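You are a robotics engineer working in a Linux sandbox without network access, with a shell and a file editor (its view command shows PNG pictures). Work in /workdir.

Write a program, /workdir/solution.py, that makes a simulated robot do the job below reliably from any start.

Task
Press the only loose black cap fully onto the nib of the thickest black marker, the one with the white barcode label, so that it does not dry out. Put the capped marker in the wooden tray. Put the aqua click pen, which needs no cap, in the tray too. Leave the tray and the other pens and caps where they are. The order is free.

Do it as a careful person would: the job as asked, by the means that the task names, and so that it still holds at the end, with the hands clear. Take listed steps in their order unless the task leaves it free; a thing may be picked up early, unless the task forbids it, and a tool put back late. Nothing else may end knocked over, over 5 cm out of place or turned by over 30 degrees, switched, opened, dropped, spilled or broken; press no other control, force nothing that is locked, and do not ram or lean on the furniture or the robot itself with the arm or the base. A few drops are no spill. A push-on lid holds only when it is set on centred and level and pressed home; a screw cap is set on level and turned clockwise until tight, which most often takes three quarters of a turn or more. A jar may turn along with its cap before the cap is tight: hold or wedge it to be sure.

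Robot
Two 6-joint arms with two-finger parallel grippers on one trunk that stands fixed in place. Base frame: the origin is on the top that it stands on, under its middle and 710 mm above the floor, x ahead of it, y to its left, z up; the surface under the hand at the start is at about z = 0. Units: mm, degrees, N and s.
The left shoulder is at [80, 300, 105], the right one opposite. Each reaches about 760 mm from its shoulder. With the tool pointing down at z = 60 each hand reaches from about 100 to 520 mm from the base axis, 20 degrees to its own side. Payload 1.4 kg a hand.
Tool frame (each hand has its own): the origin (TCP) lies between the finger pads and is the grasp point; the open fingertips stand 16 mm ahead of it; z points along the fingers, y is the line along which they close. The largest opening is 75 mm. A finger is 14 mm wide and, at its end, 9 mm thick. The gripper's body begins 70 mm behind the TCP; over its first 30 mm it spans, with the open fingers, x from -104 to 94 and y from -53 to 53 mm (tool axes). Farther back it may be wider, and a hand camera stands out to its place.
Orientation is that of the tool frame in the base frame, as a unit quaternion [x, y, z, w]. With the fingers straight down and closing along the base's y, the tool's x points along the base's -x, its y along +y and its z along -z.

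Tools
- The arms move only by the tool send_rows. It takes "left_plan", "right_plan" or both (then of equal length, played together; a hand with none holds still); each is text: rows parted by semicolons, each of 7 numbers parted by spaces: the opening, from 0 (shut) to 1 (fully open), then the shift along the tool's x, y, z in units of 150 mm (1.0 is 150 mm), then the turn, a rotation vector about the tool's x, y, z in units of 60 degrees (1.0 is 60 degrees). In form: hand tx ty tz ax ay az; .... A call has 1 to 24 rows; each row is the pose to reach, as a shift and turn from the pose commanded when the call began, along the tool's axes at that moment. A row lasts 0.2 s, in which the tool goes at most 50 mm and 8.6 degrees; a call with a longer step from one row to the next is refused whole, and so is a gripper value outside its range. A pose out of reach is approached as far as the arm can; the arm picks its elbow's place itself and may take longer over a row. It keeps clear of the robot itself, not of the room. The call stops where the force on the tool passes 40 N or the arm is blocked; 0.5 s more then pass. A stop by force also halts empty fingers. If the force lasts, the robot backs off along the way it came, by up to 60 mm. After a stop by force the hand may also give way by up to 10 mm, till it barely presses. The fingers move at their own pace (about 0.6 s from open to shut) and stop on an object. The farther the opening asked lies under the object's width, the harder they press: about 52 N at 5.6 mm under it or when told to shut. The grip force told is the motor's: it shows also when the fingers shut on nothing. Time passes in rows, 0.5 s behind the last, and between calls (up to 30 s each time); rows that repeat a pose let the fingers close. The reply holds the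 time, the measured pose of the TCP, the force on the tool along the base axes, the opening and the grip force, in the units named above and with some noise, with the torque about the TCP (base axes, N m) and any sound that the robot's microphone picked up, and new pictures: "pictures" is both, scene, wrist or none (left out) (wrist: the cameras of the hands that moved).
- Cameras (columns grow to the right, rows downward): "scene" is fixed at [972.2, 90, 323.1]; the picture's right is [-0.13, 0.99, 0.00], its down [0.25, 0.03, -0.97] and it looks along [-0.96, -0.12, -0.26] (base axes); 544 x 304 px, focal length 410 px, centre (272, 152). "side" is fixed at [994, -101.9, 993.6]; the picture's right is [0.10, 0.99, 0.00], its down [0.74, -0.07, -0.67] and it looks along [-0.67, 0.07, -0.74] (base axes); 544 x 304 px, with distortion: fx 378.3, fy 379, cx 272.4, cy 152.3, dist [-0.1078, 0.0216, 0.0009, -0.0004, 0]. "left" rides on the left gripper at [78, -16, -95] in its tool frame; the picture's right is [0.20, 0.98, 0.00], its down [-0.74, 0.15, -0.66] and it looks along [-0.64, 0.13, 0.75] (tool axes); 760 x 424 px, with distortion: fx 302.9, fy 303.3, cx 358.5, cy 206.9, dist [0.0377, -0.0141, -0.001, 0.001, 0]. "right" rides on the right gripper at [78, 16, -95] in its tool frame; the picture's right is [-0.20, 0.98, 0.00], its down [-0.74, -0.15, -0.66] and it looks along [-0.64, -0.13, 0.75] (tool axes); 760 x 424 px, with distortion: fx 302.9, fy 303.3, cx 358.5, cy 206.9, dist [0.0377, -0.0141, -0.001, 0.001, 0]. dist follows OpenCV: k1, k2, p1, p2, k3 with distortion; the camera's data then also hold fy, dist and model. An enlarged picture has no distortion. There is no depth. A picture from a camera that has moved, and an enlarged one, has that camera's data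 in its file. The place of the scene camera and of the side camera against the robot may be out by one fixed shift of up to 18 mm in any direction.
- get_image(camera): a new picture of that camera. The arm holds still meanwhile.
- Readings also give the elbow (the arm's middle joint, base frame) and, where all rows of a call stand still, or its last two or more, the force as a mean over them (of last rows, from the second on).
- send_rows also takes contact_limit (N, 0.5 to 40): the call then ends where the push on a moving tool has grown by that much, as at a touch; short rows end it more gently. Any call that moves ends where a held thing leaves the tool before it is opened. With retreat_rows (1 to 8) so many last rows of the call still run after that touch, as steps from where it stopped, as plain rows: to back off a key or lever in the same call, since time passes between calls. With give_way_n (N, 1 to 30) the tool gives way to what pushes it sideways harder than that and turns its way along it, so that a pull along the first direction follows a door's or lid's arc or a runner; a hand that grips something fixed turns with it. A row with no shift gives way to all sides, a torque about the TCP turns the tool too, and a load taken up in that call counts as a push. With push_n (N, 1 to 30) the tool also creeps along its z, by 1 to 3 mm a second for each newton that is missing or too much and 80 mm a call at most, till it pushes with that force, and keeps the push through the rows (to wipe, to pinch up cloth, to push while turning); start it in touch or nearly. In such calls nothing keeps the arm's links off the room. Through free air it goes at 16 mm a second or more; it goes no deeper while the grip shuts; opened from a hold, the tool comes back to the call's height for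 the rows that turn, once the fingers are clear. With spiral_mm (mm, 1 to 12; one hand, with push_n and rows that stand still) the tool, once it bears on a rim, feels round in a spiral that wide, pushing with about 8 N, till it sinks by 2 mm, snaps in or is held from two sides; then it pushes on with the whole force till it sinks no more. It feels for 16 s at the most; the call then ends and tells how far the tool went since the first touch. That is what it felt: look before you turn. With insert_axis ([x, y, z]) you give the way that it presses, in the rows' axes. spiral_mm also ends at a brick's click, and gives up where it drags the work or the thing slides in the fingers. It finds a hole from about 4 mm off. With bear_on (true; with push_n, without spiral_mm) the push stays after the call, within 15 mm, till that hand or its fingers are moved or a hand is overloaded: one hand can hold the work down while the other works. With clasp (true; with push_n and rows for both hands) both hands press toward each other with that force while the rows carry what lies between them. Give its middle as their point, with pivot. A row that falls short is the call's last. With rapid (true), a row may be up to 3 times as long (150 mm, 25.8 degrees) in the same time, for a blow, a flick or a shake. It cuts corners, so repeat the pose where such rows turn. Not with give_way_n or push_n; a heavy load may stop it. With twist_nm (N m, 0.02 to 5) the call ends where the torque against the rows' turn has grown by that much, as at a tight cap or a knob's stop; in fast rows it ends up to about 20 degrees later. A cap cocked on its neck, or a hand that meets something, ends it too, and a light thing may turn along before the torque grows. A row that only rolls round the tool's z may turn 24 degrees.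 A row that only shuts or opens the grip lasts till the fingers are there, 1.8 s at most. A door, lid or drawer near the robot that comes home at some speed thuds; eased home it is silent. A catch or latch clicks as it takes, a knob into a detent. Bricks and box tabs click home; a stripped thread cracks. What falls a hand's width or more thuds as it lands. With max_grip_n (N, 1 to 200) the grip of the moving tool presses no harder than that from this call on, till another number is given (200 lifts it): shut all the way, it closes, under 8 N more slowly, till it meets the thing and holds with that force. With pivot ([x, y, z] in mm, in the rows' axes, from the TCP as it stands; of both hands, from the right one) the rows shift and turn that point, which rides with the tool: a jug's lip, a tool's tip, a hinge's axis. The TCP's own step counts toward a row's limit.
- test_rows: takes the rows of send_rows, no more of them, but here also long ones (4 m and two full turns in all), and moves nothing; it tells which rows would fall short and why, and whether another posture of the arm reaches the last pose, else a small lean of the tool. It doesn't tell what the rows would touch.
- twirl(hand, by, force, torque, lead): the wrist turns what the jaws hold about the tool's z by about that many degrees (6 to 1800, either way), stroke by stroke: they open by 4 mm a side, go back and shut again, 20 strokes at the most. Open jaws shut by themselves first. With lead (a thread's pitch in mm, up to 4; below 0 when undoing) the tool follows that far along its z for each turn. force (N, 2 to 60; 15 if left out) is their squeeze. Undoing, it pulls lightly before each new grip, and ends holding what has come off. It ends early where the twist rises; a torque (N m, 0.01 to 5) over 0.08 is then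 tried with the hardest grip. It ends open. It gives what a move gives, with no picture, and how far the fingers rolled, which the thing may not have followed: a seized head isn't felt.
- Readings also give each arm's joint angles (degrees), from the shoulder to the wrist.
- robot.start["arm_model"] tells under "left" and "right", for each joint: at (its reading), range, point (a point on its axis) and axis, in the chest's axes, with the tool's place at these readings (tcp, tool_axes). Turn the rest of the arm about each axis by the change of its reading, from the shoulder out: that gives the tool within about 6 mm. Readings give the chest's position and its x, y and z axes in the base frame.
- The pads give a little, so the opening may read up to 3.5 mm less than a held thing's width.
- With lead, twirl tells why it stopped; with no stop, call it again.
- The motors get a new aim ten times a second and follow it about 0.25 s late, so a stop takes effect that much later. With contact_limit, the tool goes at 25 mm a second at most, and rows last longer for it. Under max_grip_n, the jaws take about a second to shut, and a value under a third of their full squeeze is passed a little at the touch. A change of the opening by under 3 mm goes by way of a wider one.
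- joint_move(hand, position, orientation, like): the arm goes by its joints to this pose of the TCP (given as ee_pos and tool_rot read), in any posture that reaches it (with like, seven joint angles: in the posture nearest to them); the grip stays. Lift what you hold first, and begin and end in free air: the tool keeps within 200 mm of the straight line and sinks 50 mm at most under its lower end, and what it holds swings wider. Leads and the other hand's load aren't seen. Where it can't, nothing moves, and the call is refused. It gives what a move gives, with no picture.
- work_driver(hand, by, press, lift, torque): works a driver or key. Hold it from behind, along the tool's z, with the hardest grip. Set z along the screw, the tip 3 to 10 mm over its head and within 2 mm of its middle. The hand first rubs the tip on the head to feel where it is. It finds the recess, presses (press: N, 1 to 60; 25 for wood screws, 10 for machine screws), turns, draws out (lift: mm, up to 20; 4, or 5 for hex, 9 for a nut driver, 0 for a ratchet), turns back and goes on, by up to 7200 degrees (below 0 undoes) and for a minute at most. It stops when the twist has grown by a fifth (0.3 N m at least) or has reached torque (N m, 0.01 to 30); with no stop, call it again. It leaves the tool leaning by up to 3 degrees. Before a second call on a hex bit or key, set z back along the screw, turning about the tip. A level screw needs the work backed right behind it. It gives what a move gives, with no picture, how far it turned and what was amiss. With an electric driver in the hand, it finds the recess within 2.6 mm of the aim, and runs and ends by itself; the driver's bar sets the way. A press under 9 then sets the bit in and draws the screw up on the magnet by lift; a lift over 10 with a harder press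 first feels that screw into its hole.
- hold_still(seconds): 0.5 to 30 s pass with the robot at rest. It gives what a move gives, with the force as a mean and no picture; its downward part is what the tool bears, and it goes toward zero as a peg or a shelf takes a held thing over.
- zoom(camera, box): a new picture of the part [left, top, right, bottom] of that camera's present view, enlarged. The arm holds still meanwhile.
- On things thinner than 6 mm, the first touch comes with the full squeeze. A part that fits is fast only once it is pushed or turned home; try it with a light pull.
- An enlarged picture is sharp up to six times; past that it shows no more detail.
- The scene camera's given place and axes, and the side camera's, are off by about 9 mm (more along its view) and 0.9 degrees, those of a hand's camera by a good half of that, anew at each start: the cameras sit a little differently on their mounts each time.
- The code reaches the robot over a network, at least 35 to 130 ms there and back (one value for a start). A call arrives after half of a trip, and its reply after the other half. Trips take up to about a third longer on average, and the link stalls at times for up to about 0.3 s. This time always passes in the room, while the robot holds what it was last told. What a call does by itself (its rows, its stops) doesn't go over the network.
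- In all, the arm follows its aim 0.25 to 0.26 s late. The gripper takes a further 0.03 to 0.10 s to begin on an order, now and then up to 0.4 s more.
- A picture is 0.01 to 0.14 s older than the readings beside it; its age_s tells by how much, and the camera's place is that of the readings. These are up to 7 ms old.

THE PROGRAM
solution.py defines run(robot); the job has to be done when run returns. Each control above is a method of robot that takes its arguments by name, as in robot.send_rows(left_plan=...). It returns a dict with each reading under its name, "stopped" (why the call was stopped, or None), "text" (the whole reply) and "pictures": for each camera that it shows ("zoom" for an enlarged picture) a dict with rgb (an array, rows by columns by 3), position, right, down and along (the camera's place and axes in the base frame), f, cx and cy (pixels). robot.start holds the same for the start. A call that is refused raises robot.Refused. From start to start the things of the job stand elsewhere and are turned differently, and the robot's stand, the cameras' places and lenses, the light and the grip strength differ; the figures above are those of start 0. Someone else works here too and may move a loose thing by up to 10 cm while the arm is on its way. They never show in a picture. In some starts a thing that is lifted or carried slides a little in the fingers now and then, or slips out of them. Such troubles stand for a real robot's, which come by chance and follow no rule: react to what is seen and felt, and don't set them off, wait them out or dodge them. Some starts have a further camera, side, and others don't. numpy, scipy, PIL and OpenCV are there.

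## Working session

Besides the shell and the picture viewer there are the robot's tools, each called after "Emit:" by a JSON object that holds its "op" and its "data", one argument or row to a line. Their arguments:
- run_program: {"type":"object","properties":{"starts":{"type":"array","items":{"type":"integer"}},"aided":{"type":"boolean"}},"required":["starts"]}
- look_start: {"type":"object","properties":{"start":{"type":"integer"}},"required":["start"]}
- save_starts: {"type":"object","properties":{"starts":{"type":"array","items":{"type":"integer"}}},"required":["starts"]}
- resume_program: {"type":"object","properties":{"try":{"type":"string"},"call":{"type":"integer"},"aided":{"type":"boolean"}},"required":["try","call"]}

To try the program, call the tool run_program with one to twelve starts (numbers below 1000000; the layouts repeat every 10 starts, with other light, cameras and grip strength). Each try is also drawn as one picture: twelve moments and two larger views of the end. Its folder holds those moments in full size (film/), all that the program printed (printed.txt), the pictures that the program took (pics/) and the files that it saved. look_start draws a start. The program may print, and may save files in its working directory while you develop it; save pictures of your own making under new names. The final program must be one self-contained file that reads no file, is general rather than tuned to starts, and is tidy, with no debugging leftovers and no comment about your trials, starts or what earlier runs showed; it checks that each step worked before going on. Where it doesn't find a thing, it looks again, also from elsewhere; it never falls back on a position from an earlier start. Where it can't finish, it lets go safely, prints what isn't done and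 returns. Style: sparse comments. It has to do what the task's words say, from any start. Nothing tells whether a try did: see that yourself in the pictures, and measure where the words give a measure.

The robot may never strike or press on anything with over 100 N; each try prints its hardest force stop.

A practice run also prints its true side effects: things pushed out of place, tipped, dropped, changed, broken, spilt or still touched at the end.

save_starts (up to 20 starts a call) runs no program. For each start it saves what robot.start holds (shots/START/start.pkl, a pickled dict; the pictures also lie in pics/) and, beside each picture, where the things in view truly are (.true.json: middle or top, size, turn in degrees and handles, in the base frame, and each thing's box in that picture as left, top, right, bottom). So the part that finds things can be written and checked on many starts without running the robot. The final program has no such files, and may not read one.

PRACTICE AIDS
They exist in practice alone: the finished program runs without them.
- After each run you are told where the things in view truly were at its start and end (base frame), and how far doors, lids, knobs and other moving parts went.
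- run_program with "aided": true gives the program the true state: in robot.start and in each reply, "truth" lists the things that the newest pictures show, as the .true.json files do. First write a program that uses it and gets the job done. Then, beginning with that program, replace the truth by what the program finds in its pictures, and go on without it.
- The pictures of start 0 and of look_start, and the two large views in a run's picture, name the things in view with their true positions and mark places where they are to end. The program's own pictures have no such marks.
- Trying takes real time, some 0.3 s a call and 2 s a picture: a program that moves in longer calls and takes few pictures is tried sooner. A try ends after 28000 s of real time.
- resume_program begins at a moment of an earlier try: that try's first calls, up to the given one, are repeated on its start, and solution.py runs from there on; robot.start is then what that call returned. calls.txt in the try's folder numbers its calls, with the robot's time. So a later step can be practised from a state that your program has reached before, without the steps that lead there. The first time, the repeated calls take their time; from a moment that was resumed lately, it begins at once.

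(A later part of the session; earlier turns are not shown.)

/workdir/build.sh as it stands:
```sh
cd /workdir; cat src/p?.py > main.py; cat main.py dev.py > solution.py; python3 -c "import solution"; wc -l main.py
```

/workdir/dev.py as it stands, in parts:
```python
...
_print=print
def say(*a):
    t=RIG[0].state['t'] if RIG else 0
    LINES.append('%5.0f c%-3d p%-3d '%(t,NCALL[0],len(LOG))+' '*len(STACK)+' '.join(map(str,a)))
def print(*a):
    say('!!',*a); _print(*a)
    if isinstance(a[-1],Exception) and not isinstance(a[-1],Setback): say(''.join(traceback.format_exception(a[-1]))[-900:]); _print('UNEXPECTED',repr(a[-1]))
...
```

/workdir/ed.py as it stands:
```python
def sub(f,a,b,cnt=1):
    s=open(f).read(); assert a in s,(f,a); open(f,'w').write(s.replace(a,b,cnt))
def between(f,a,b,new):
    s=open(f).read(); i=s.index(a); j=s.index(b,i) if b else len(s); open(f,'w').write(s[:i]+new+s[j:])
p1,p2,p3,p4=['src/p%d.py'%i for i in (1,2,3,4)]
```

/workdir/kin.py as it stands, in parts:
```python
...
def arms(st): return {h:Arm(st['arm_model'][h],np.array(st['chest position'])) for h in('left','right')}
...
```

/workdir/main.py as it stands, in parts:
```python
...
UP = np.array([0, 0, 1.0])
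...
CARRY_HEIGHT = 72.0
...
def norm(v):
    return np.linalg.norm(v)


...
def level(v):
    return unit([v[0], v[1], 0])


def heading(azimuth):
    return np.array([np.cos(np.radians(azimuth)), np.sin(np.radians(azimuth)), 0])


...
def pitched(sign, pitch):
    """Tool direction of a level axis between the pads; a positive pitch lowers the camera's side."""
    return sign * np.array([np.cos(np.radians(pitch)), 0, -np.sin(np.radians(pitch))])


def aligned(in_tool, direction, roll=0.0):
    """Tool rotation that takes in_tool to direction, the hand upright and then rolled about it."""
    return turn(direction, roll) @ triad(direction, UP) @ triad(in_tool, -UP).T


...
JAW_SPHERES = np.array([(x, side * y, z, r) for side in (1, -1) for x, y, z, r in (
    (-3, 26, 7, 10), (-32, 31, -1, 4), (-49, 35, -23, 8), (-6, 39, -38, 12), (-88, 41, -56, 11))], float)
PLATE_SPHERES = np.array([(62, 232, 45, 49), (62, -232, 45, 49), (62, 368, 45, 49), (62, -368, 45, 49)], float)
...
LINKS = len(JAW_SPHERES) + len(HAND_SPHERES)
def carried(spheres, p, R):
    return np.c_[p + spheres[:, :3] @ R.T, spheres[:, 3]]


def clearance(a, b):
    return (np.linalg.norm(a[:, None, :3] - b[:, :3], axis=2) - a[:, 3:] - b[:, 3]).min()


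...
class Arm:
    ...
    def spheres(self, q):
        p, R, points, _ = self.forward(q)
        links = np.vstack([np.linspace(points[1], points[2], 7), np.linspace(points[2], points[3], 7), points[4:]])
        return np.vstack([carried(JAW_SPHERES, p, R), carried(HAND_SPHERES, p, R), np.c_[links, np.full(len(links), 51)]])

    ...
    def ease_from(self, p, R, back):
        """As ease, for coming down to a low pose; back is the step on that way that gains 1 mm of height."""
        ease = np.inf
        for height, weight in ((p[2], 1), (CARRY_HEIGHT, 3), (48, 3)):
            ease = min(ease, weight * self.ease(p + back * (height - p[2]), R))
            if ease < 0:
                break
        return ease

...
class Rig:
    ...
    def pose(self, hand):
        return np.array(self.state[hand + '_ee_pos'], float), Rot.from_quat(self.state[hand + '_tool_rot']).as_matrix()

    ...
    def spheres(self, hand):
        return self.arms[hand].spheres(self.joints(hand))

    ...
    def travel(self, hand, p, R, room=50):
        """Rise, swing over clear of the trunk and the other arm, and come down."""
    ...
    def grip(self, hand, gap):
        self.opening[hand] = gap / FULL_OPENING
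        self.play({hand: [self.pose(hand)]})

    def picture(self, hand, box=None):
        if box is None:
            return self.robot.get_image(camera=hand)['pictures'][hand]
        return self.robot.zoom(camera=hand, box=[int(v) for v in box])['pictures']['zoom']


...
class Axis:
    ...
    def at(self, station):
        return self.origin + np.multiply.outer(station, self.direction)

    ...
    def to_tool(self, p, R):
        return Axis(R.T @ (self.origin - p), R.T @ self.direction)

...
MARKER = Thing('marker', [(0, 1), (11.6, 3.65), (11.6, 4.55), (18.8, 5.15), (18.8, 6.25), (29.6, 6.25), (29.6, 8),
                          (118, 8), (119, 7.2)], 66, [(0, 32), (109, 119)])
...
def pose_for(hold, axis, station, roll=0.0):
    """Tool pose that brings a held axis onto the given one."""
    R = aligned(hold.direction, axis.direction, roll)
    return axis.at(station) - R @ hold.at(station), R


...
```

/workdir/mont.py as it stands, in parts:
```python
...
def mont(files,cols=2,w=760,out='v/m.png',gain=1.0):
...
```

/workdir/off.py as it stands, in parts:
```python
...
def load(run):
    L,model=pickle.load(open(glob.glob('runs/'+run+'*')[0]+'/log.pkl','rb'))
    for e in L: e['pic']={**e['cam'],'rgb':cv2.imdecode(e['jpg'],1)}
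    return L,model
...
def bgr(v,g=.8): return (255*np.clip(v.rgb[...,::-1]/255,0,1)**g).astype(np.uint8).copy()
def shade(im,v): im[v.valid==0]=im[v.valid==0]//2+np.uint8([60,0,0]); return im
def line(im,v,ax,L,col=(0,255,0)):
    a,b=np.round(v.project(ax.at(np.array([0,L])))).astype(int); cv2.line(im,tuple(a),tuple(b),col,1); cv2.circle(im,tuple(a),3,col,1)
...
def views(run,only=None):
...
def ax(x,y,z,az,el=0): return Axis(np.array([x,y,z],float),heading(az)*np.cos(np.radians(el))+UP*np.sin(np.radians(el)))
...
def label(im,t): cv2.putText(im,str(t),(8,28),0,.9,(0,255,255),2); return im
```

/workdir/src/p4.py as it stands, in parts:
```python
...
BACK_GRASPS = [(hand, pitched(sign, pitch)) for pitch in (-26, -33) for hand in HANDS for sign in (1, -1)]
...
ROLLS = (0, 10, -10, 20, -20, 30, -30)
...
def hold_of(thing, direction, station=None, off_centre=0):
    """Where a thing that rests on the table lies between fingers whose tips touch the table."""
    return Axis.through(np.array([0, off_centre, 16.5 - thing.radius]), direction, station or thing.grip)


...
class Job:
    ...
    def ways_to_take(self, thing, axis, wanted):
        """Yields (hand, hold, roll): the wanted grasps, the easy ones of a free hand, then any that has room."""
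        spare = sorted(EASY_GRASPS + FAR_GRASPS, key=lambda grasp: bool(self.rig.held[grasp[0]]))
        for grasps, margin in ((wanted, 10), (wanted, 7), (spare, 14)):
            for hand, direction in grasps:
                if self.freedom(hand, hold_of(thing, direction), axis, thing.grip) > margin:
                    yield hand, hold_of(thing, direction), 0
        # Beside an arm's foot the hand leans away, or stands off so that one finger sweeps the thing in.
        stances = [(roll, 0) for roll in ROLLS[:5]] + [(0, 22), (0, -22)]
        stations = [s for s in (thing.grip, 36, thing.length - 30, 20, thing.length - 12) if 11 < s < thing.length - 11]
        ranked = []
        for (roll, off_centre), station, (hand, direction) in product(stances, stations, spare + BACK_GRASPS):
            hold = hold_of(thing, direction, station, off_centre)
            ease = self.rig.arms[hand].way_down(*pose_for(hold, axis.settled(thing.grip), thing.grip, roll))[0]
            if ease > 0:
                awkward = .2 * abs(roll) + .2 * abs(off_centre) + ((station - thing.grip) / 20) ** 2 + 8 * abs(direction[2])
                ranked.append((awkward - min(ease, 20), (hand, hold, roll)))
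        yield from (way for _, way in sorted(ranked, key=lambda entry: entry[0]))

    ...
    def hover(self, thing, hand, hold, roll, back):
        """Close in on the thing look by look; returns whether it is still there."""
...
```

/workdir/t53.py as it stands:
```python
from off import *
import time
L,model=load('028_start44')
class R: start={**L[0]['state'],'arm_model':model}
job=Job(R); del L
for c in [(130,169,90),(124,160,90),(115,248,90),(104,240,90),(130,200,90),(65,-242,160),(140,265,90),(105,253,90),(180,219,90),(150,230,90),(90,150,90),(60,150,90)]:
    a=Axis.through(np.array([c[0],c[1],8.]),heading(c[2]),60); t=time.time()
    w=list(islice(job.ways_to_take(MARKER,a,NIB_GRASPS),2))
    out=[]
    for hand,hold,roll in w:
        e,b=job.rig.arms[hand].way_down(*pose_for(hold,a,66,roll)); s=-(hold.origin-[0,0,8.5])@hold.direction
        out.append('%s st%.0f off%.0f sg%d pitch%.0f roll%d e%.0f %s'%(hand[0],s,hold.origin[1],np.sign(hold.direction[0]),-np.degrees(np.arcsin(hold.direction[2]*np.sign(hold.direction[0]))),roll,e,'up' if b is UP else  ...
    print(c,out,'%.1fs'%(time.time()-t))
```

```bash
cd /workdir && sed -n '14,75p' runs/037_start113/trace.txt | grep -v match | cut -c1-200
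```

```text
  129 c16  p4    sightings cap [[0.29342926 Ax([351 -22   8] az20 el0)]]
  129 c16  p4    sightings marker [[0.37 Ax([237 137   8] az-65 el0)]]
  129 c16  p4    sightings aqua pen [[0.59 Ax([427  16   5] az44 el0)]]
  129 c16  p4    sightings tray [[1.00 Ax([ 475 -213   15] az145 el0)]]
  136 c18  p5    sightings cap [[0.61 Ax([  79 -155   -1] az130 el-3)]]
  136 c18  p5    sightings marker [[0.61 Ax([147 -39   6] az6 el7)]]
  136 c18  p5    sightings aqua pen []
  136 c18  p5    sightings tray [[0.95 Ax([ 308 -203   48] az50 el-15)]]
  144 c20  p6    sightings cap [[0.93 Ax([162 -39  13] az177 el-2)]]
  144 c20  p6    sightings marker [[0.59 Ax([ 43 -43  11] az3 el-1)]]
  144 c20  p6    sightings aqua pen [[0.66 Ax([450 179   5] az-121 el0)]]
  144 c20  p6    sightings tray [[1.00 Ax([ 455 -217    7] az144 el1)]]
  152 c22  p6   > put_cap_on 
  152 c22  p6    > find marker [[left [ 1.   0.  -0.2]] [left [ 0.9  0.  -0.4]] [left [ 1.  0. -0.]]]
  156 c25  p7      sightings marker [[0.47 Ax([165 -39   8] az-170 el0)]]
  161 c28  p8      sightings marker [[0.45 Ax([161 -46   8] az170 el0)]]
  161 c29  p9     examine marker None
  167 c33  p10    sightings marker [[0.61 Ax([ 44 -41  15] az3 el-2)]]
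  172 c36  p11     sightings marker [[0.40 Ax([155 -54   8] az150 el0)]]
  172 c37  p12    examine marker None
  182 c41  p13     sightings marker [[0.47 Ax([306 135   8] az-175 el0)]]
  188 c44  p14     sightings marker [[0.42 Ax([352 220   8] az170 el0)]]
  192 c46  p15     sightings marker [[0.58 Ax([347 225  19] az164 el-2)]]
  199 c50  p17     sightings marker [[0.46 Ax([372 275   8] az175 el0)]]
  203 c52  p18     sightings marker [[0.50 Ax([357 234   8] az170 el0)]]
  203 c53  p19    examine marker None
  208 c55  p20    sightings marker [[0.55 Ax([155 -55  25] az154 el-4)]]
  216 c60  p21    sightings marker [[0.44 Ax([178 130   8] az0 el0)]]
  222 c62  p22    sightings marker [[0.51 Ax([229 107   8] az150 el0)]]
  227 c65  p23     sightings marker [[0.50 Ax([181 131   8] az0 el0)]]
  232 c68  p24     sightings marker [[0.67 Ax([356 221   6] az166 el2)]]
  237 c71  p25     sightings marker [[0.66 Ax([361 225   2] az163 el-1)]]
  244 c75  p27     sightings marker [[0.53 Ax([355 234   8] az170 el0)]]
  244 c76  p28    examine marker None
  251 c79  p29    sightings marker [[0.53 Ax([183 166   8] az5 el0)]]
  258 c82  p30     sightings marker [[0.55 Ax([355 222   8] az170 el0)]]
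  263 c85  p31     sightings marker [[0.54 Ax([359 227   8] az170 el0)]]
  268 c88  p33     sightings marker [[0.52 Ax([354 233   8] az170 el0)]]
  268 c89  p34    examine marker None
  280 c93  p35    sightings marker [[0.37 Ax([  17 -310    8] az35 el0)]]
  285 c95  p36    sightings marker [[0.51 Ax([119 -73   8] az10 el0)]]
  294 c99  p37     sightings marker [[0.44 Ax([163 -46   8] az160 el0)]]
  298 c102 p38     sightings marker [[0.42 Ax([153 -54   8] az150 el0)]]
  304 c105 p40     sightings marker [[0.47 Ax([161 -47   8] az160 el0)]]
```

```bash
cd /workdir && grep -n 'sightings marker' runs/037_start113/trace.txt | head -3 | cut -c1-120; n=$(grep -n '> pick' runs/037_start113/trace.txt | head -1 | cut -d: -f1); sed -n "$((n-8)),$((n+30))p" runs/037_start113/trace.txt | grep -v ' match' | cut -c1-230
```

```text
3:  101 c6   p1    sightings marker [[0.38820502 Ax([284 122   8] az60 el0)]]
7:  110 c9   p2    sightings marker [[0.46 Ax([218 279   8] az-10 el0)]]
11:  117 c11  p3    sightings marker [[0.45 Ax([153 -88   8] az145 el0)]]
  304 c106 p41    examine marker None
  312 c110 p42    sightings marker [[0.90 Ax([106 221  18] az87 el4)]]
  322 c114 p43     sightings marker [[0.95 Ax([110 178  14] az90 el-2)]]
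  326 c116 p44     sightings marker [[0.94 Ax([111 177  15] az90 el-2)]]
  326 c117 p45    examine marker Ax([110 176  15] az90 el0)
  326 c117 p45   find  -> Ax([110 176  15] az90 el0)
  326 c117 p45   > pick marker left Ax([-18 -22   0] az0 el26) 0
  338 c122 p46    look_down Ax([109 185  18] az90 el0)
  338 c123 p46     TEXT ["left hand out of reach, approached as far as the arm can: row 1 (row 1: the arm would meet the robot's body; short by 15.0 mm and 0.0 degrees)"]
  340 c124 p47    look_down Ax([109 185  18] az90 el0)
  340 c125 p47     TEXT ["left hand out of reach, approached as far as the arm can: row 1 (row 1: the arm would meet the robot's body; short by 7.0 mm and 0.0 degrees)"]
  342 c126 p47   pick  -> False
  342 c126 p47   > find marker [[left [ 1.   0.  -0.2]] [left [ 0.9  0.  -0.4]] [left [ 1.  0. -0.]]]
  351 c130 p48     sightings marker [[0.93 Ax([112 176  17] az90 el-2)]]
  351 c131 p49    examine marker Ax([112 175  16] az90 el0)
  351 c131 p49   find  -> Ax([112 175  16] az90 el0)
  351 c131 p49   > pick marker left Ax([-17 -22  -2] az0 el33) 0
  361 c135 p50    look_down Ax([109 185  14] az90 el0)
  361 c136 p50     TEXT ["left hand out of reach, approached as far as the arm can: row 2 (row 2: the arm would meet the robot's body; short by 11.0 mm and 0.0 degrees)"]
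  364 c137 p51    look_down Ax([109 185  17] az90 el0)
  364 c138 p51     TEXT ["left hand out of reach, approached as far as the arm can: row 1 (row 1: the arm would meet the robot's body; short by 7.0 mm and 0.0 degrees)"]
  366 c139 p51   pick  -> False
  366 c139 p51   > find marker [[left [ 1.   0.  -0.2]] [left [ 0.9  0.  -0.4]] [left [ 1.  0. -0.]]]
  372 c142 p52     sightings marker [[0.92 Ax([112 176  16] az90 el-2)]]
  372 c143 p53    examine marker Ax([112 175  15] az90 el0)
  372 c143 p53   find  -> Ax([112 175  15] az90 el0)
  372 c143 p53   > pick marker left Ax([-19 -22   3] az0 el15) 0
  384 c147 p53     TEXT ["left hand out of reach, approached as far as the arm can: row 1 (row 1: the arm would meet the robot's body; short by 17.0 mm and 0.0 degrees)"]
```

```bash
cd /workdir && sed -n '12,40p' off.py; cat mont.py
```

```text
    return Rig(R)
def bgr(v,g=.8): return (255*np.clip(v.rgb[...,::-1]/255,0,1)**g).astype(np.uint8).copy()
def shade(im,v): im[v.valid==0]=im[v.valid==0]//2+np.uint8([60,0,0]); return im
def line(im,v,ax,L,col=(0,255,0)):
    a,b=np.round(v.project(ax.at(np.array([0,L])))).astype(int); cv2.line(im,tuple(a),tuple(b),col,1); cv2.circle(im,tuple(a),3,col,1)
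THINGS={t.name:t for t in (CAP,MARKER,CAPPED,PEN,TRAY)}
def views(run,only=None):
    L,model=load(run); out=[]; rig=rig_of(L[0],model); eyes=Eyes(rig)
    for i,e in enumerate(L):
        if only is not None and i+1 not in only and not (e['box'] is None and len(eyes.mounts[e['hand']])<5 and e['state'][e['hand']+'_finger_gap']>70): out.append(None); continue
        rig=rig_of(e,model); eyes.rig=rig
        rig.held={h:v and (THINGS[v[0]],Axis(v[1],v[2])) for h,v in e.get('held',dict.fromkeys(HANDS)).items()}
        rig.picture=lambda *a,e=e: e['pic']; eyes.box=lambda *a:None
        show='see_' in e['tag'] or (e['tag'].split('/')[-1] in('put_cap_on','drive') and e['box'] is not None)
        v=eyes.look(e['hand'],None if e['box'] is None else Axis(UP,UP),None,show_held=show)
        v.e=e; v.rig=rig; v.hand=e['hand']; v.eyes=eyes; out.append(v)
    return out
def ax(x,y,z,az,el=0): return Axis(np.array([x,y,z],float),heading(az)*np.cos(np.radians(el))+UP*np.sin(np.radians(el)))
def fa(x): return 'Ax(%s az%.0f el%.0f)'%(x.origin.round().astype(int),np.degrees(np.arctan2(x.direction[1],x.direction[0])),np.degrees(np.arcsin(x.direction[2])))
def draw(im,v,thing,axis,col=(0,255,0)):
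    for u in outline(v,thing,axis)[2]: cv2.circle(im,tuple(np.round(u).astype(int)),1,col,-1)
def label(im,t): cv2.putText(im,str(t),(8,28),0,.9,(0,255,255),2); return im
import sys,cv2,numpy as np
def mont(files,cols=2,w=760,out='v/m.png',gain=1.0):
    ims=[]
    for f in files:
        im=cv2.imread(f) if isinstance(f,str) else f
        im=cv2.resize(im,(w,int(w*im.shape[0]/im.shape[1])),interpolation=cv2.INTER_AREA if w<im.shape[1] else cv2.INTER_CUBIC)
        if gain!=1: im=(255*(im/255.)**(1/gain)).astype(np.uint8)
        if isinstance(f,str): cv2.putText(im,f.split('/')[-1][:-4]+' '+(f.split('/')[1] if f.count('/')>1 else ''),(4,14),0,.45,(0,255,255),1)
        ims.append(im)
    H=max(i.shape[0] for i in ims)
    ims=[np.pad(i,((0,H-i.shape[0]),(0,0),(0,0))) for i in ims]
    while len(ims)%cols: ims.append(ims[0]*0)
    cv2.imwrite(out,np.vstack([np.hstack(ims[i:i+cols]) for i in range(0,len(ims),cols)]))
if __name__=='__main__': mont(sys.argv[4:],int(sys.argv[1]),int(sys.argv[2]),gain=float(sys.argv[3]))
```

```bash
cd /workdir && cat > t54.py <<'EOF'
from off import *
V=views('037_start113',[2,35,42,46])
ims=[]
for i in (2,35,42,46):
    v=V[i-1]; im=shade(bgr(v),v); line(im,v,ax(113,188,8,90),119); ims.append(label(im,i))
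mont(ims,2,640)
EOF
python3 t54.py
```

```text
(no output)
```

View /workdir/v/m.png

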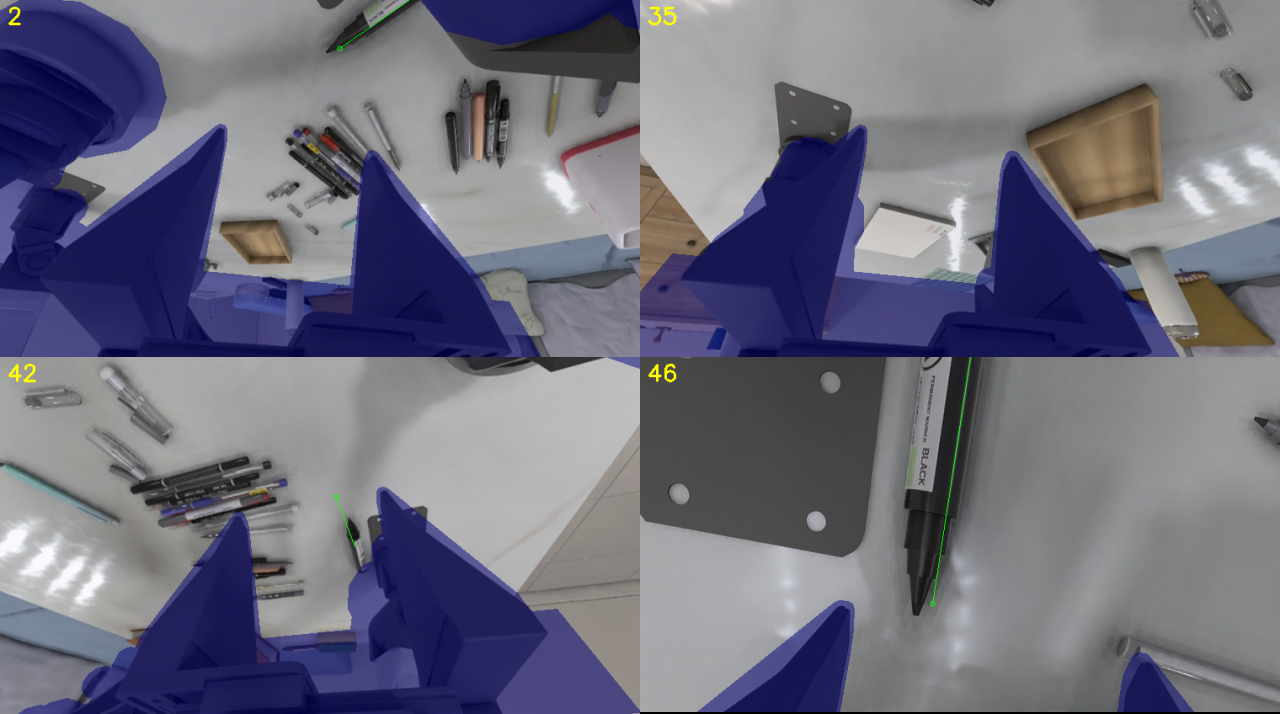

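```bash
cd /workdir && python3 - <<'EOF'
from ed import *
between(p4,'    def hover(','            play = ','''    def hover(self, thing, hand, hold, roll, back):
        """Close in on the thing look by look; returns whether it is still there."""
        rig, axis = self.rig, self.seen[thing]
        for step, rise in enumerate((36, 20, 20, 20, 20)):
            low, R = pose_for(hold, axis, thing.grip, roll)
            p = low + rise * back
            # Stand back, as far as there is room, until the near end is in the picture.
            ends = axis.to_tool(p, R).at(np.array([0, thing.length]))
            stride = .3 * max(*(ends @ [1, 0, .1] - (51 if step else 43)), 0) * level(R[:, 0])
            for k in range(1, 5):
                if rig.arms[hand].ease_from(low + k * stride + 12 * back, R, back) < 6:
                    break
                p = p + stride
''')
EOF
sh build.sh
```

```text
1573 main.py
```

Emit:
{"op": "resume_program", "data": {
  "try": "runs/036_start113",
  "call": 45
}}

```text
start 113: the program crashed; ended at 1115 s after 562 calls; force stops 0; side effects: none; picture: runs/038_start113/film.png
truly, at the start (base frame, mm): thick black marker middle [130.0, 169.0, 8.0], turned -180.0 degrees; wooden pen tray middle [387.0, -165.0, 12.0], turned -32.0 degrees; aqua click pen middle [410.0, 64.0, 5.0], turned -160.0 degrees; pen holder middle [427.0, 376.0, 51.0], turned -83.0 degrees; black brush pen middle [323.0, 284.0, 5.0], turned -98.0 degrees; black double marker middle [317.0, 272.0, 5.0], turned -99.0 degrees; phone stand middle [402.0, -423.0, 37.0], turned -114.0 degrees; peach gel pen middle [296.0, 265.0, 5.0], turned -99.0 degrees; black sign pen middle [307.0, 239.0, 5.0], turned -99.0 degrees; grey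 twin-tip pen middle [287.0, 256.0, 4.0], turned -100.0 degrees; olive gel pen middle [283.0, 329.0, 4.0], turned -94.0 degrees; grey rollerball pen middle [284.0, 365.0, 5.0], turned -92.0 degrees; long double marker cap middle [252.0, 283.0, 6.0], turned 81.0 degrees; white gel pen cap middle [290.0, 156.0, 4.0], turned -90.0 degrees; pen button middle [391.0, 117.0, 4.0], slid to -0.0 (shut 0.0, open 5.0); long red twin marker cap middle [312.0, 134.0, 5.0], turned -88.0 degrees
truly, at the end (base frame, mm): thick black marker middle [115.0, 248.0, 9.0], turned -180.0 degrees; wooden pen tray middle [387.0, -165.0, 12.0], turned -32.0 degrees; aqua click pen middle [410.0, 64.0, 5.0], turned -160.0 degrees; short red twin marker cap middle [208.0, 130.0, 4.0], turned 92.0 degrees; short grey twin marker cap middle [210.0, 124.0, 11.0], turned 92.0 degrees; white gel pen middle [236.0, 156.0, 4.0], turned -90.0 degrees; frosted gel pen middle [250.0, 181.0, 4.0], turned -97.0 degrees; short fine liner cap middle [206.0, 101.0, 4.0], turned 90.0 degrees; blue gel pen middle [240.0, 114.0, 9.0], turned -89.0 degrees; red gel pen middle [243.0, 120.0, 4.0], turned -88.0 degrees; broad pen nib middle [226.0, 266.0, 4.0], turned to 0.0 degrees (shut 0.0, open 2.0); black charcoal pencil middle [258.0, 141.0, 4.0], turned -88.0 degrees; short black twin marker cap middle [208.0, 82.0, 4.0], turned 90.0 degrees; red twin marker middle [273.0, 132.0, 5.0], turned -88.0 degrees; black gel pen middle [248.0, 92.0, 4.0], turned -90.0 degrees; grey twin marker middle [274.0, 126.0, 11.0], turned -88.0 degrees
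truly, parts that move: pen button slides from 0 (shut) to 5 (open) mm: -0 at the start, -0 to -0 on the way, -0 at the end; broad pen nib turns from 0 (shut) to 2 (open) degrees: 0 at the start, 0 to 0 on the way, 0 at the end
Setback: the marker could not be picked up
Setback: the marker could not be picked up
Setback: the marker could not be picked up
Setback: the marker could not be picked up
Setback: the marker could not be picked up
Traceback (most recent call last):
  File "solution.py", line 1646, in run
    try: _run(robot)
         ~~~~^^^^^^^
  File "solution.py", line 1565, in run
    job.work()
    ~~~~~~~~^^
  File "solution.py", line 1516, in work
    self.put_cap_on()
    ~~~~~~~~~~~~~~~^^
  File "solution.py", line 1599, in g
    try: r=f(*a,**k)
           ~^^^^^^^^
  File "solution.py", line 1383, in put_cap_on
    self.fetch(thing, grasps)
    ~~~~~~~~~~^^^^^^^^^^^^^^^
  File "solution.py", line 1344, in fetch
    if self.pick(thing, hand, hold, roll):
       ~~~~~~~~~^^^^^^^^^^^^^^^^^^^^^^^^^
  File "solution.py", line 1599, in g
    try: r=f(*a,**k)
           ~^^^^^^^^
  File "solution.py", line 1296, in pick
    if self.hover(thing, hand, hold, roll, back):
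       ~~~~~~~~~~^^^^^^^^^^^^^^^^^^^^^^^^^^^^^^^
  File "solution.py", line 1267, in hover
    rig.glide(hand, p, R)
    ~~~~~~~~~^^^^^^^^^^^^
  File "solution.py", line 1599, in g
    try: r=f(*a,**k)
           ~^^^^^^^^
  File "solution.py", line 263, in glide
    return self.play({hand: path}, **options)
           ~~~~~~~~~^^^^^^^^^^^^^^^^^^^^^^^^^
  File "solution.py", line 250, in play
    self.note(self.robot.send_rows(**plans, **options))
    ~~~~~~~~~^^^^^^^^^^^^^^^^^^^^^^^^^^^^^^^^^^^^^^^^^^
  File "solution.py", line 1619, in note
    if NCALL[0]>560: raise KeyboardInterrupt('call budget of the trial')
                     ^^^^^^^^^^^^^^^^^^^^^^^^^^^^^^^^^^^^^^^^^^^^^^^^^^^
KeyboardInterrupt: call budget of the trial

During handling of the above exception, another exception occurred:

Traceback (most recent call last):
  File "solution.py", line 1647, in run
    except KeyboardInterrupt: raise RuntimeError('call budget of the trial')
                              ^^^^^^^^^^^^^^^^^^^^^^^^^^^^^^^^^^^^^^^^^^^^^^
RuntimeError: call budget of the trial
```

```bash
cd /workdir && n=$(grep -n '> pick' runs/038_start113/trace.txt | head -1 | cut -d: -f1); sed -n "$((n-1)),$((n+22))p" runs/038_start113/trace.txt | grep -v ' match' | sed 's/left hand out of reach, approached as far as the arm can//' | cut -c1-160; cat > t52.py <<'EOF'
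from off import *
L,model=load(sys.argv[1])
class R: start={**L[0]['state'],'arm_model':model}
job=Job(R); arm=job.rig.arms['left']
for i in eval(sys.argv[2]):
    st=L[i-1]['state']; p=np.array(st['left_ee_pos']); Rr=Rot.from_quat(st['left_tool_rot']).as_matrix()
    q=np.array(st['left_joint angles'])[arm.live]; S=arm.spheres(q)
    jaws,hand,links=np.split(S,[len(JAW_SPHERES),LINKS])
    D=np.linalg.norm(jaws[:,None,:3]-PLATE_SPHERES[:,:3],axis=2)-jaws[:,3:]-49
    print(p,Rr[:,2].round(2)*10,q,'fix',clearance(hand,arm.fixtures).round(),'upper',clearance(hand,links[:5]).round(),'plate',D.min(1).round())
EOF
python3 t52.py 038_start113 "[46,47,50,51]"
```

```text
  156 c31  p9    find  -> Ax([111 177  13] az90 el0)
  156 c31  p9    > pick marker left Ax([-18 -22   0] az0 el26) 0
  168 c36  p10    look_down Ax([110 185  17] az90 el0)
  168 c37  p10     TEXT [": row 1 (row 1: the arm would meet the robot's body; short by 15.0 mm and 0.0 degrees)"]
  169 c38  p11    look_down Ax([110 186  16] az90 el0)
  169 c39  p11     TEXT [": row 1 (row 1: the arm would meet the robot's body; short by 5.0 mm and 0.0 degrees)"]
  171 c40  p11   pick  -> False
  171 c40  p11   > find marker [[left [ 1.   0.  -0.2]] [left [ 0.9  0.  -0.4]] [left [ 1.  0. -0.]]]
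  176 c42  p12     sightings marker [[0.93 Ax([112 176  16] az90 el-2)]]
  176 c43  p13    examine marker Ax([112 175  15] az90 el0)
  176 c43  p13   find  -> Ax([112 175  15] az90 el0)
  176 c43  p13   > pick marker left Ax([-17 -22  -2] az0 el33) 0
  186 c46  p14    look_down Ax([110 184  18] az91 el0)
  186 c47  p14     TEXT [": row 1 (row 1: the arm would meet the robot's body; short by 9.0 mm and 0.0 degrees)"]
  188 c48  p15    look_down Ax([109 185  15] az90 el0)
  188 c49  p15     TEXT [": row 1 (row 1: the arm would meet the robot's body; short by 6.0 mm and 0.0 degrees)"]
  190 c50  p15   pick  -> False
  190 c50  p15   > find marker [[left [ 1.   0.  -0.2]] [left [ 0.9  0.  -0.4]] [left [ 1.  0. -0.]]]
[133.6 173.7  58.6] [ 0.   4.4 -9. ] [ 72.9   7.7 122.2  75.3  97.5 -15.7] fix 56.0 upper 19.0 plate [ 55.  82.  98.  83. 139.  15.  43.  62.  37. 106.]
[132.2 181.   53.1] [ 0.   4.4 -9. ] [ 72.8   6.9 124.7  73.8  97.5 -15.8] fix 56.0 upper 14.0 plate [ 49.  76.  91.  76. 131.   8.  36.  53.  27.  98.]
[133.6 168.9  59.7] [-0.   5.5 -8.3] [ 74.2  15.5 117.6  79.6  98.6 -13.4] fix 45.0 upper 20.0 plate [ 57.  84. 101.  87. 142.  18.  46.  65.  43. 111.]
[132.4 180.6  46.8] [-0.1  5.5 -8.4] [ 73.3  14.5 122.1  75.8  98.6 -13.7] fix 47.0 upper 17.0 plate [ 49.  76.  92.  76. 131.   8.  36.  54.  28.  99.]
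```

```bash
cd /workdir && python3 - <<'EOF'
from ed import *
sub(p1,'''        for height, weight in ((p[2], 1), (CARRY_HEIGHT, 3), (48, 3)):
            ease = min(ease, weight * self.ease(p + back * (height - p[2]), R))
''','''        for step, weight in ((0, 1), (back * (CARRY_HEIGHT - p[2]), 3), (back * 28, 2), (12 * UP, 1.5)):
            ease = min(ease, weight * self.ease(p + step, R))
''')
between(p4,"        stances = [","            hold = hold_of(thing, direction, station, off_centre)",'''        stances = list(product(ROLLS[:5], (thing.grip, 36, thing.length - 30, 20, thing.length - 12), [0]))
        stances += product([0], (10, 20, 36, thing.length - 12), (22, -22))
        ranked = []
        for (roll, station, off_centre), (hand, direction) in product(stances, spare + BACK_GRASPS):
            if not 9 < station < thing.length - 9:
                continue
''')
sub(p4,"ease_from(low + k * stride + 12 * back, R, back) < 6","ease_from(low + k * stride + 8 * back, R, back) < 6")
EOF
sh build.sh; python3 t53.py
```

```text
1575 main.py
(130, 169, 90) ['l st66 off0 sg1 pitch0 roll20 e20 up', 'l st66 off0 sg1 pitch-15 roll10 e21 up'] 5.2s
(124, 160, 90) ['l st66 off0 sg1 pitch0 roll20 e24 up', 'l st66 off0 sg1 pitch-15 roll10 e23 up'] 5.0s
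(115, 248, 90) ['l st10 off-22 sg1 pitch-33 roll0 e11 slant', 'l st10 off-22 sg1 pitch-26 roll0 e9 slant'] 0.7s
(104, 240, 90) ['l st10 off-22 sg1 pitch-26 roll0 e8 slant', 'l st10 off-22 sg1 pitch-33 roll0 e8 slant'] 0.5s
(130, 200, 90) ['l st36 off0 sg1 pitch-15 roll10 e21 up', 'l st36 off0 sg1 pitch0 roll20 e19 up'] 4.0s
(65, -242, 160) [] 1.1s
(140, 265, 90) ['l st10 off-22 sg1 pitch-33 roll0 e16 up', 'l st10 off-22 sg1 pitch-26 roll0 e14 up'] 2.1s
(105, 253, 90) [] 0.2s
(180, 219, 90) ['l st66 off0 sg1 pitch12 roll0 e12 up', 'l st66 off0 sg1 pitch0 roll0 e20 up'] 0.0s
(150, 230, 90) ['l st36 off-22 sg1 pitch-15 roll0 e23 up', 'l st20 off0 sg1 pitch-26 roll0 e22 up'] 4.2s
(90, 150, 90) ['l st66 off0 sg1 pitch-15 roll20 e21 up', 'l st36 off0 sg1 pitch0 roll20 e21 up'] 4.6s
(60, 150, 90) ['r st36 off0 sg-1 pitch24 roll20 e19 up', 'r st20 off0 sg-1 pitch24 roll20 e20 up'] 4.6s
```

Emit:
{"op": "resume_program", "data": {
  "try": "runs/036_start113",
  "call": 45
}}

```text
start 113: the program crashed; ended at 1121 s after 561 calls; force stops 0; side effects: none; picture: runs/039_start113/film.png
truly, at the start (base frame, mm): thick black marker middle [130.0, 169.0, 8.0], turned -180.0 degrees; wooden pen tray middle [387.0, -165.0, 12.0], turned -32.0 degrees; aqua click pen middle [410.0, 64.0, 5.0], turned -160.0 degrees; pen holder middle [427.0, 376.0, 51.0], turned -83.0 degrees; black brush pen middle [323.0, 284.0, 5.0], turned -98.0 degrees; black double marker middle [317.0, 272.0, 5.0], turned -99.0 degrees; phone stand middle [402.0, -423.0, 37.0], turned -114.0 degrees; peach gel pen middle [296.0, 265.0, 5.0], turned -99.0 degrees; black sign pen middle [307.0, 239.0, 5.0], turned -99.0 degrees; grey twin-tip pen middle [287.0, 256.0,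 4.0], turned -100.0 degrees; olive gel pen middle [283.0, 329.0, 4.0], turned -94.0 degrees; grey rollerball pen middle [284.0, 365.0, 5.0], turned -92.0 degrees; long double marker cap middle [252.0, 283.0, 6.0], turned 81.0 degrees; white gel pen cap middle [290.0, 156.0, 4.0], turned -90.0 degrees; pen button middle [391.0, 117.0, 4.0], slid to -0.0 (shut 0.0, open 5.0); long red twin marker cap middle [312.0, 134.0, 5.0], turned -88.0 degrees
truly, at the end (base frame, mm): thick black marker middle [115.0, 248.0, 9.0], turned -180.0 degrees; wooden pen tray middle [387.0, -165.0, 12.0], turned -32.0 degrees; aqua click pen middle [410.0, 64.0, 5.0], turned -160.0 degrees; short grey twin marker cap middle [210.0, 124.0, 11.0], turned 92.0 degrees; short fine liner cap middle [206.0, 101.0, 4.0], turned 90.0 degrees; short black twin marker cap middle [208.0, 82.0, 4.0], turned 90.0 degrees; short red twin marker cap middle [208.0, 130.0, 4.0], turned 92.0 degrees; blue gel pen middle [240.0, 114.0, 9.0], turned -89.0 degrees; red gel pen middle [243.0, 120.0, 4.0], turned -88.0 degrees; black gel pen middle [248.0, 92.0, 4.0], turned -90.0 degrees; white gel pen middle [236.0, 156.0, 4.0], turned -90.0 degrees; grey twin marker middle [274.0, 126.0, 11.0], turned -88.0 degrees; black charcoal pencil middle [258.0, 141.0, 4.0], turned -88.0 degrees; black fine liner middle [271.0, 101.0, 4.0], turned -90.0 degrees; dark sketching pencil middle [269.0, 109.0, 4.0], turned -90.0 degrees; black twin marker middle [272.0, 82.0, 4.0], turned -90.0 degrees
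truly, parts that move: pen button slides from 0 (shut) to 5 (open) mm: -0 at the start, -0 to -0 on the way, -0 at the end; broad pen nib turns from 0 (shut) to 2 (open) degrees: 0 at the start, 0 to 0 on the way, 0 at the end
Setback: the marker could not be picked up
Setback: the marker could not be picked up
Setback: the marker could not be picked up
Setback: the marker could not be picked up
Traceback (most recent call last):
  File "solution.py", line 1648, in run
    try: _run(robot)
         ~~~~^^^^^^^
  File "solution.py", line 1567, in run
    job.work()
    ~~~~~~~~^^
  File "solution.py", line 1518, in work
    self.put_cap_on()
    ~~~~~~~~~~~~~~~^^
  File "solution.py", line 1601, in g
    try: r=f(*a,**k)
           ~^^^^^^^^
  File "solution.py", line 1385, in put_cap_on
    self.fetch(thing, grasps)
    ~~~~~~~~~~^^^^^^^^^^^^^^^
  File "solution.py", line 1337, in fetch
    axis = self.find(thing, wanted)
  File "solution.py", line 1601, in g
    try: r=f(*a,**k)
           ~^^^^^^^^
  File "solution.py", line 1209, in find
    axis = self.examine(thing, lead, grasps)
  File "solution.py", line 1601, in g
    try: r=f(*a,**k)
           ~^^^^^^^^
  File "solution.py", line 1170, in examine
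    hand = self.overlook(spot, 142 if thing is TRAY else 118, wish=wish, first_roll=-40 * doubts)
  File "solution.py", line 1139, in overlook
    rig.travel(hand, p, R)
    ~~~~~~~~~~^^^^^^^^^^^^
  File "solution.py", line 296, in travel
    self.glide(hand, p, R)
    ~~~~~~~~~~^^^^^^^^^^^^
  File "solution.py", line 1601, in g
    try: r=f(*a,**k)
           ~^^^^^^^^
  File "solution.py", line 263, in glide
    return self.play({hand: path}, **options)
           ~~~~~~~~~^^^^^^^^^^^^^^^^^^^^^^^^^
  File "solution.py", line 250, in play
    self.note(self.robot.send_rows(**plans, **options))
    ~~~~~~~~~^^^^^^^^^^^^^^^^^^^^^^^^^^^^^^^^^^^^^^^^^^
  File "solution.py", line 1621, in note
    if NCALL[0]>560: raise KeyboardInterrupt('call budget of the trial')
                     ^^^^^^^^^^^^^^^^^^^^^^^^^^^^^^^^^^^^^^^^^^^^^^^^^^^
KeyboardInterrupt: call budget of the trial

During handling of the above exception, another exception occurred:

Traceback (most recent call last):
  File "solution.py", line 1649, in run
    except KeyboardInterrupt: raise RuntimeError('call budget of the trial')
                              ^^^^^^^^^^^^^^^^^^^^^^^^^^^^^^^^^^^^^^^^^^^^^^
RuntimeError: call budget of the trial
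```

```bash
cd /workdir && python3 - <<'EOF'
from ed import *
sub('dev.py',"if NCALL[0]>560:","if NCALL[0]>(int(open('/workdir/LIMIT').read()) if os.path.exists('/workdir/LIMIT') else 700):")
sub('dev.py',"    except KeyboardInterrupt: raise RuntimeError('call budget of the trial')","    except KeyboardInterrupt: _print('CUT OFF: call budget of the trial')")
EOF
n=$(grep -n '> pick' runs/039_start113/trace.txt | head -1 | cut -d: -f1); sed -n "$((n-1)),$((n+24))p" runs/039_start113/trace.txt | grep -v ' match' | sed 's/left hand out of reach, approached as far as the arm can//' | cut -c1-160; grep -c '> pick' runs/039_start113/trace.txt;  grep -c 'touch_down' runs/039_start113/trace.txt
```

```text
  306 c105 p36   find  -> Ax([107 177  14] az90 el0)
  306 c105 p36   > pick marker left Ax([ -9 -22   4] az0 el26) 0
  314 c108 p37    look_down Ax([109 185  18] az90 el0)
  316 c110 p38    look_down Ax([109 186  17] az90 el0)
  316 c111 p38     TEXT [": row 1 (row 1: the arm would meet the robot's body; short by 7.0 mm and 0.0 degrees)"]
  318 c112 p38   pick  -> False
  318 c112 p38   > find marker [[left [ 1.   0.  -0.2]] [left [ 0.9  0.  -0.4]] [left [ 1.  0. -0.]]]
  324 c115 p39     sightings marker [[0.92 Ax([112 176  15] az90 el-2)]]
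  324 c116 p40    examine marker Ax([112 174  15] az90 el0)
  324 c116 p40   find  -> Ax([112 174  15] az90 el0)
  324 c116 p40   > pick marker left Ax([ -9 -22   4] az0 el26) 0
  338 c121 p41    look_down Ax([108 185  16] az90 el0)
  338 c122 p41     TEXT [": row 1 (row 1: the arm would meet the robot's body; short by 16.0 mm and 0.0 degrees)"]
  339 c123 p42    look_down Ax([109 185  17] az90 el0)
  339 c124 p42     TEXT [": row 1 (row 1: the arm would meet the robot's body; short by 7.0 mm and 0.0 degrees)"]
  340 c125 p42     TEXT [": row 1 (row 1: the arm would meet the robot's body; short by 12.0 mm and 0.0 degrees)"]
  340 c125 p42   pick  -> False
  340 c125 p42   > find marker [[left [ 1.   0.  -0.2]] [left [ 0.9  0.  -0.4]] [left [ 1.  0. -0.]]]
  350 c129 p43     sightings marker [[0.93 Ax([112 176  15] az90 el-2)]]
36
1
```

```bash
cd /workdir && python3 t52.py 039_start113 "[37,38,41,42]"; cat > t55.py <<'EOF'
from off import *
L,model=load('028_start44')
class R: start={**L[0]['state'],'arm_model':model}
job=Job(R); arm=job.rig.arms['left']
a=ax(109,186,17,90); hold=hold_of(MARKER,pitched(1,-26),10,-22)
p,Rr=pose_for(hold,a,66); back=Rr[:,2]/Rr[2,2]
for s in (0,12*UP,20*back,36*back):
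    J=carried(JAW_SPHERES,p+s,Rr); print(p+s,clearance(J,PLATE_SPHERES),arm.ease(p+s,Rr))
EOF
python3 t55.py
```

```text
[128.8 166.6  58.3] [ 0.   4.5 -8.9] [ 74.6   9.1 120.9  75.6  97.  -14.3] fix 48.0 upper 20.0 plate [ 54.  83. 100.  84. 142.  18.  47.  67.  41. 112.]
[130.  180.7  44.5] [-0.1  4.4 -9. ] [ 72.9   7.7 125.8  71.7  97.1 -15.1] fix 52.0 upper 11.0 plate [ 48.  75.  91.  73. 130.   8.  37.  54.  24.  98.]
[133.6 180.6  58.1] [ 0.   4.3 -9. ] [ 72.4   6.  124.1  74.7  97.6 -16.1] fix 60.0 upper 15.0 plate [ 51.  77.  93.  79. 133.   9.  37.  55.  30.  99.]
[133.2 181.6  57.2] [-0.   4.4 -9. ] [ 72.5   6.  124.4  74.5  97.6 -16.1] fix 59.0 upper 15.0 plate [ 50.  76.  92.  78. 132.   8.  36.  54.  29.  98.]
[131.  192.3  24.6] 5.652001133957754 5.64252755454585
[131.  192.3  36.6] 1.4373652116240976 1.4317048930625873
[131.  182.5  44.6] 6.758083349260488 6.756245299208516
[131.  174.7  60.6] 12.781206445569111 12.387715575056617
```

```bash
cd /workdir && cat > hint.py <<'EOF'

def _run(robot):
    job=Job(robot); rig=job.rig; arm=rig.arms['left']
    R0=aligned(pitched(1,-26),heading(90))
    rig.travel('left',np.array([150,150,72.]),R0)
    def ok(p,R):
        p0,Q=rig.pose('left')
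        row=(rig.opening['left'],*(Q.T@(p-p0)/150),*(Rot.from_matrix(Q.T@R).as_rotvec(degrees=True)/60))
        t=robot.test_rows(left_plan=' '.join('%.5f'%v for v in row))['text']
        return t
    say(ok(np.array([131,200,36.]),R0)); say(ok(np.array([131,160,36.]),R0))
    good=ok(np.array([131,160,36.]),R0)
    for pitch,yaw,roll,x,z in [(-26,0,0,131,z) for z in (24,36,50,65)]+[(-26,0,0,115,24),(-26,0,0,100,24),(-33,0,0,131,24),(-15,0,0,131,24),(-26,30,0,131,24),(-26,30,-30,115,24),(-26,45,0,120,24),(-26,45,0,120,40),(0,90,0,110,24)]:
        R=aligned(pitched(1,pitch),heading(90+yaw),roll); lo,hi=140,240
        for _ in range(7):
            m=(lo+hi)/2
            if 'meet' in ok(np.array([x,m,z]),R): hi=m
            else: lo=m
        p=np.array([x,lo,z]); J=carried(JAW_SPHERES,p,R)
        D=np.linalg.norm(J[:,None,:3]-PLATE_SPHERES[:,:3],axis=2)-J[:,3:]-49
        say(pitch,yaw,roll,p,'model',D.min(1)[5:].round(),round(arm.ease(p,R)))
EOF
cat main.py dev.py hint.py > solution.py
```

```text
(no output)
```

Emit:
{"op": "resume_program", "data": {
  "try": "runs/036_start113",
  "call": 45
}}

```text
start 113: the program ran to its end; ended at 97 s after 95 calls; force stops 0; side effects: none; picture: runs/040_start113/film.png
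truly, at the start (base frame, mm): thick black marker middle [130.0, 169.0, 8.0], turned -180.0 degrees; wooden pen tray middle [387.0, -165.0, 12.0], turned -32.0 degrees; aqua click pen middle [410.0, 64.0, 5.0], turned -160.0 degrees; pen holder middle [427.0, 376.0, 51.0], turned -83.0 degrees; black brush pen middle [323.0, 284.0, 5.0], turned -98.0 degrees; black double marker middle [317.0, 272.0, 5.0], turned -99.0 degrees; phone stand middle [402.0, -423.0, 37.0], turned -114.0 degrees; peach gel pen middle [296.0, 265.0, 5.0], turned -99.0 degrees; black sign pen middle [307.0, 239.0, 5.0], turned -99.0 degrees; grey twin-tip pen middle [287.0, 256.0, 4.0], turned -100.0 degrees; olive gel pen middle [283.0, 329.0, 4.0], turned -94.0 degrees; grey rollerball pen middle [284.0, 365.0, 5.0], turned -92.0 degrees; long double marker cap middle [252.0, 283.0, 6.0], turned 81.0 degrees; white gel pen cap middle [290.0, 156.0, 4.0], turned -90.0 degrees; pen button middle [391.0, 117.0, 4.0], slid to -0.0 (shut 0.0, open 5.0); long red twin marker cap middle [312.0, 134.0, 5.0], turned -88.0 degrees
truly, at the end (base frame, mm): thick black marker middle [115.0, 248.0, 9.0], turned -180.0 degrees; wooden pen tray middle [387.0, -165.0, 12.0], turned -32.0 degrees; aqua click pen middle [410.0, 64.0, 5.0], turned -160.0 degrees; short grey twin marker cap middle [210.0, 124.0, 11.0], turned 92.0 degrees; short red twin marker cap middle [208.0, 130.0, 4.0], turned 92.0 degrees; white gel pen middle [236.0, 156.0, 4.0], turned -90.0 degrees; short fine liner cap middle [206.0, 101.0, 4.0], turned 90.0 degrees; blue gel pen middle [240.0, 114.0, 9.0], turned -89.0 degrees; red gel pen middle [243.0, 120.0, 4.0], turned -88.0 degrees; short black twin marker cap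 middle [208.0, 82.0, 4.0], turned 90.0 degrees; frosted gel pen middle [250.0, 181.0, 4.0], turned -97.0 degrees; black charcoal pencil middle [258.0, 141.0, 4.0], turned -88.0 degrees; black gel pen middle [248.0, 92.0, 4.0], turned -90.0 degrees; grey twin marker middle [274.0, 126.0, 11.0], turned -88.0 degrees; red twin marker middle [273.0, 132.0, 5.0], turned -88.0 degrees; dark sketching pencil middle [269.0, 109.0, 4.0], turned -90.0 degrees
truly, parts that move: pen button slides from 0 (shut) to 5 (open) mm: -0 at the start, -0 to -0 on the way, -0 at the end
```

```bash
cd /workdir && cat runs/040_start113/trace.txt | cut -c1-330
```

```text
   94 c1   p0   left hand would fall short: row 1 (row 1: the arm would meet the robot's body; short by 21.0 mm and 0.0 degrees; no clear posture reaches the last pose from here)
   94 c1   p0   every row is in reach
   94 c1   p0   -26 0 0 [131.  186.9  24. ] model [ 9. 37. 50. 13. 92.] 9
   94 c1   p0   -26 0 0 [131.  183.8  36. ] model [ 7. 36. 51. 19. 94.] 7
   94 c1   p0   -26 0 0 [131.  181.4  50. ] model [ 7. 36. 53. 26. 98.] 7
   94 c1   p0   -26 0 0 [131.  181.4  65. ] model [  8.  36.  55.  33. 100.] 8
   94 c1   p0   -26 0 0 [115.  180.6  24. ] model [ 5. 37. 52. 14. 96.] 4
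   94 c1   p0   -26 0 0 [100.  179.1  24. ] model [ 2. 36. 52. 15. 97.] -2
   94 c1   p0   -33 0 0 [131.  186.9  24. ] model [ 9. 37. 51. 16. 94.] 9
   94 c1   p0   -15 0 0 [131.  184.5  24. ] model [12. 39. 50. 10. 90.] 3
   94 c1   p0   -26 30 0 [131. 215.  24.] model [ 3. 35. 50. 12. 93.] -15
   94 c1   p0   -26 30 -30 [115.  218.1  24. ] model [ 0. 32. 44.  2. 86.] -4
   94 c1   p0   -26 45 0 [120.  218.1  24. ] model [-1. 34. 50. 13. 95.] -1
   94 c1   p0   -26 45 0 [120.  211.1  40. ] model [ -2.  34.  53.  22. 100.] -1
   94 c1   p0   0 90 0 [110.  190.8  24. ] model [ 30.  57.  66.  37. 103.] -1
```

```bash
cd /workdir && cat > hint.py <<'EOF'

def _run(robot):
    job=Job(robot); rig=job.rig; arm=rig.arms['left']
    R0=aligned(pitched(1,-26),heading(90))
    rig.travel('left',np.array([150,150,72.]),R0)
    def ok(p,R,o):
        p0,Q=rig.pose('left')
        row=(o,*(Q.T@(p-p0)/150),*(Rot.from_matrix(Q.T@R).as_rotvec(degrees=True)/60))
        return robot.test_rows(left_plan=' '.join('%.5f'%v for v in row))['text']
    for gap,o in ((75,.1),(25,.33),(25,1),(0,0)):
      rig.grip('left',gap)
      for pitch,yaw,roll,x,z in [(-26,0,0,131,24),(-26,0,0,110,24),(-26,0,0,110,50),(-26,30,0,110,24)]:
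        R=aligned(pitched(1,pitch),heading(90+yaw),roll); lo,hi=160,240
        for _ in range(6):
            m=(lo+hi)/2
            if 'meet' in ok(np.array([x,m,z]),R,o): hi=m
            else: lo=m
        p=np.array([x,lo,z]); J=carried(JAW_SPHERES,p,R)
        D=np.linalg.norm(J[:,None,:3]-PLATE_SPHERES[:,:3],axis=2)-J[:,3:]-49
        say(gap,o,pitch,yaw,roll,p,'model',D.min(1)[5:].round(),round(arm.ease(p,R)))
EOF
cat main.py dev.py hint.py > solution.py
```

```text
(no output)
```

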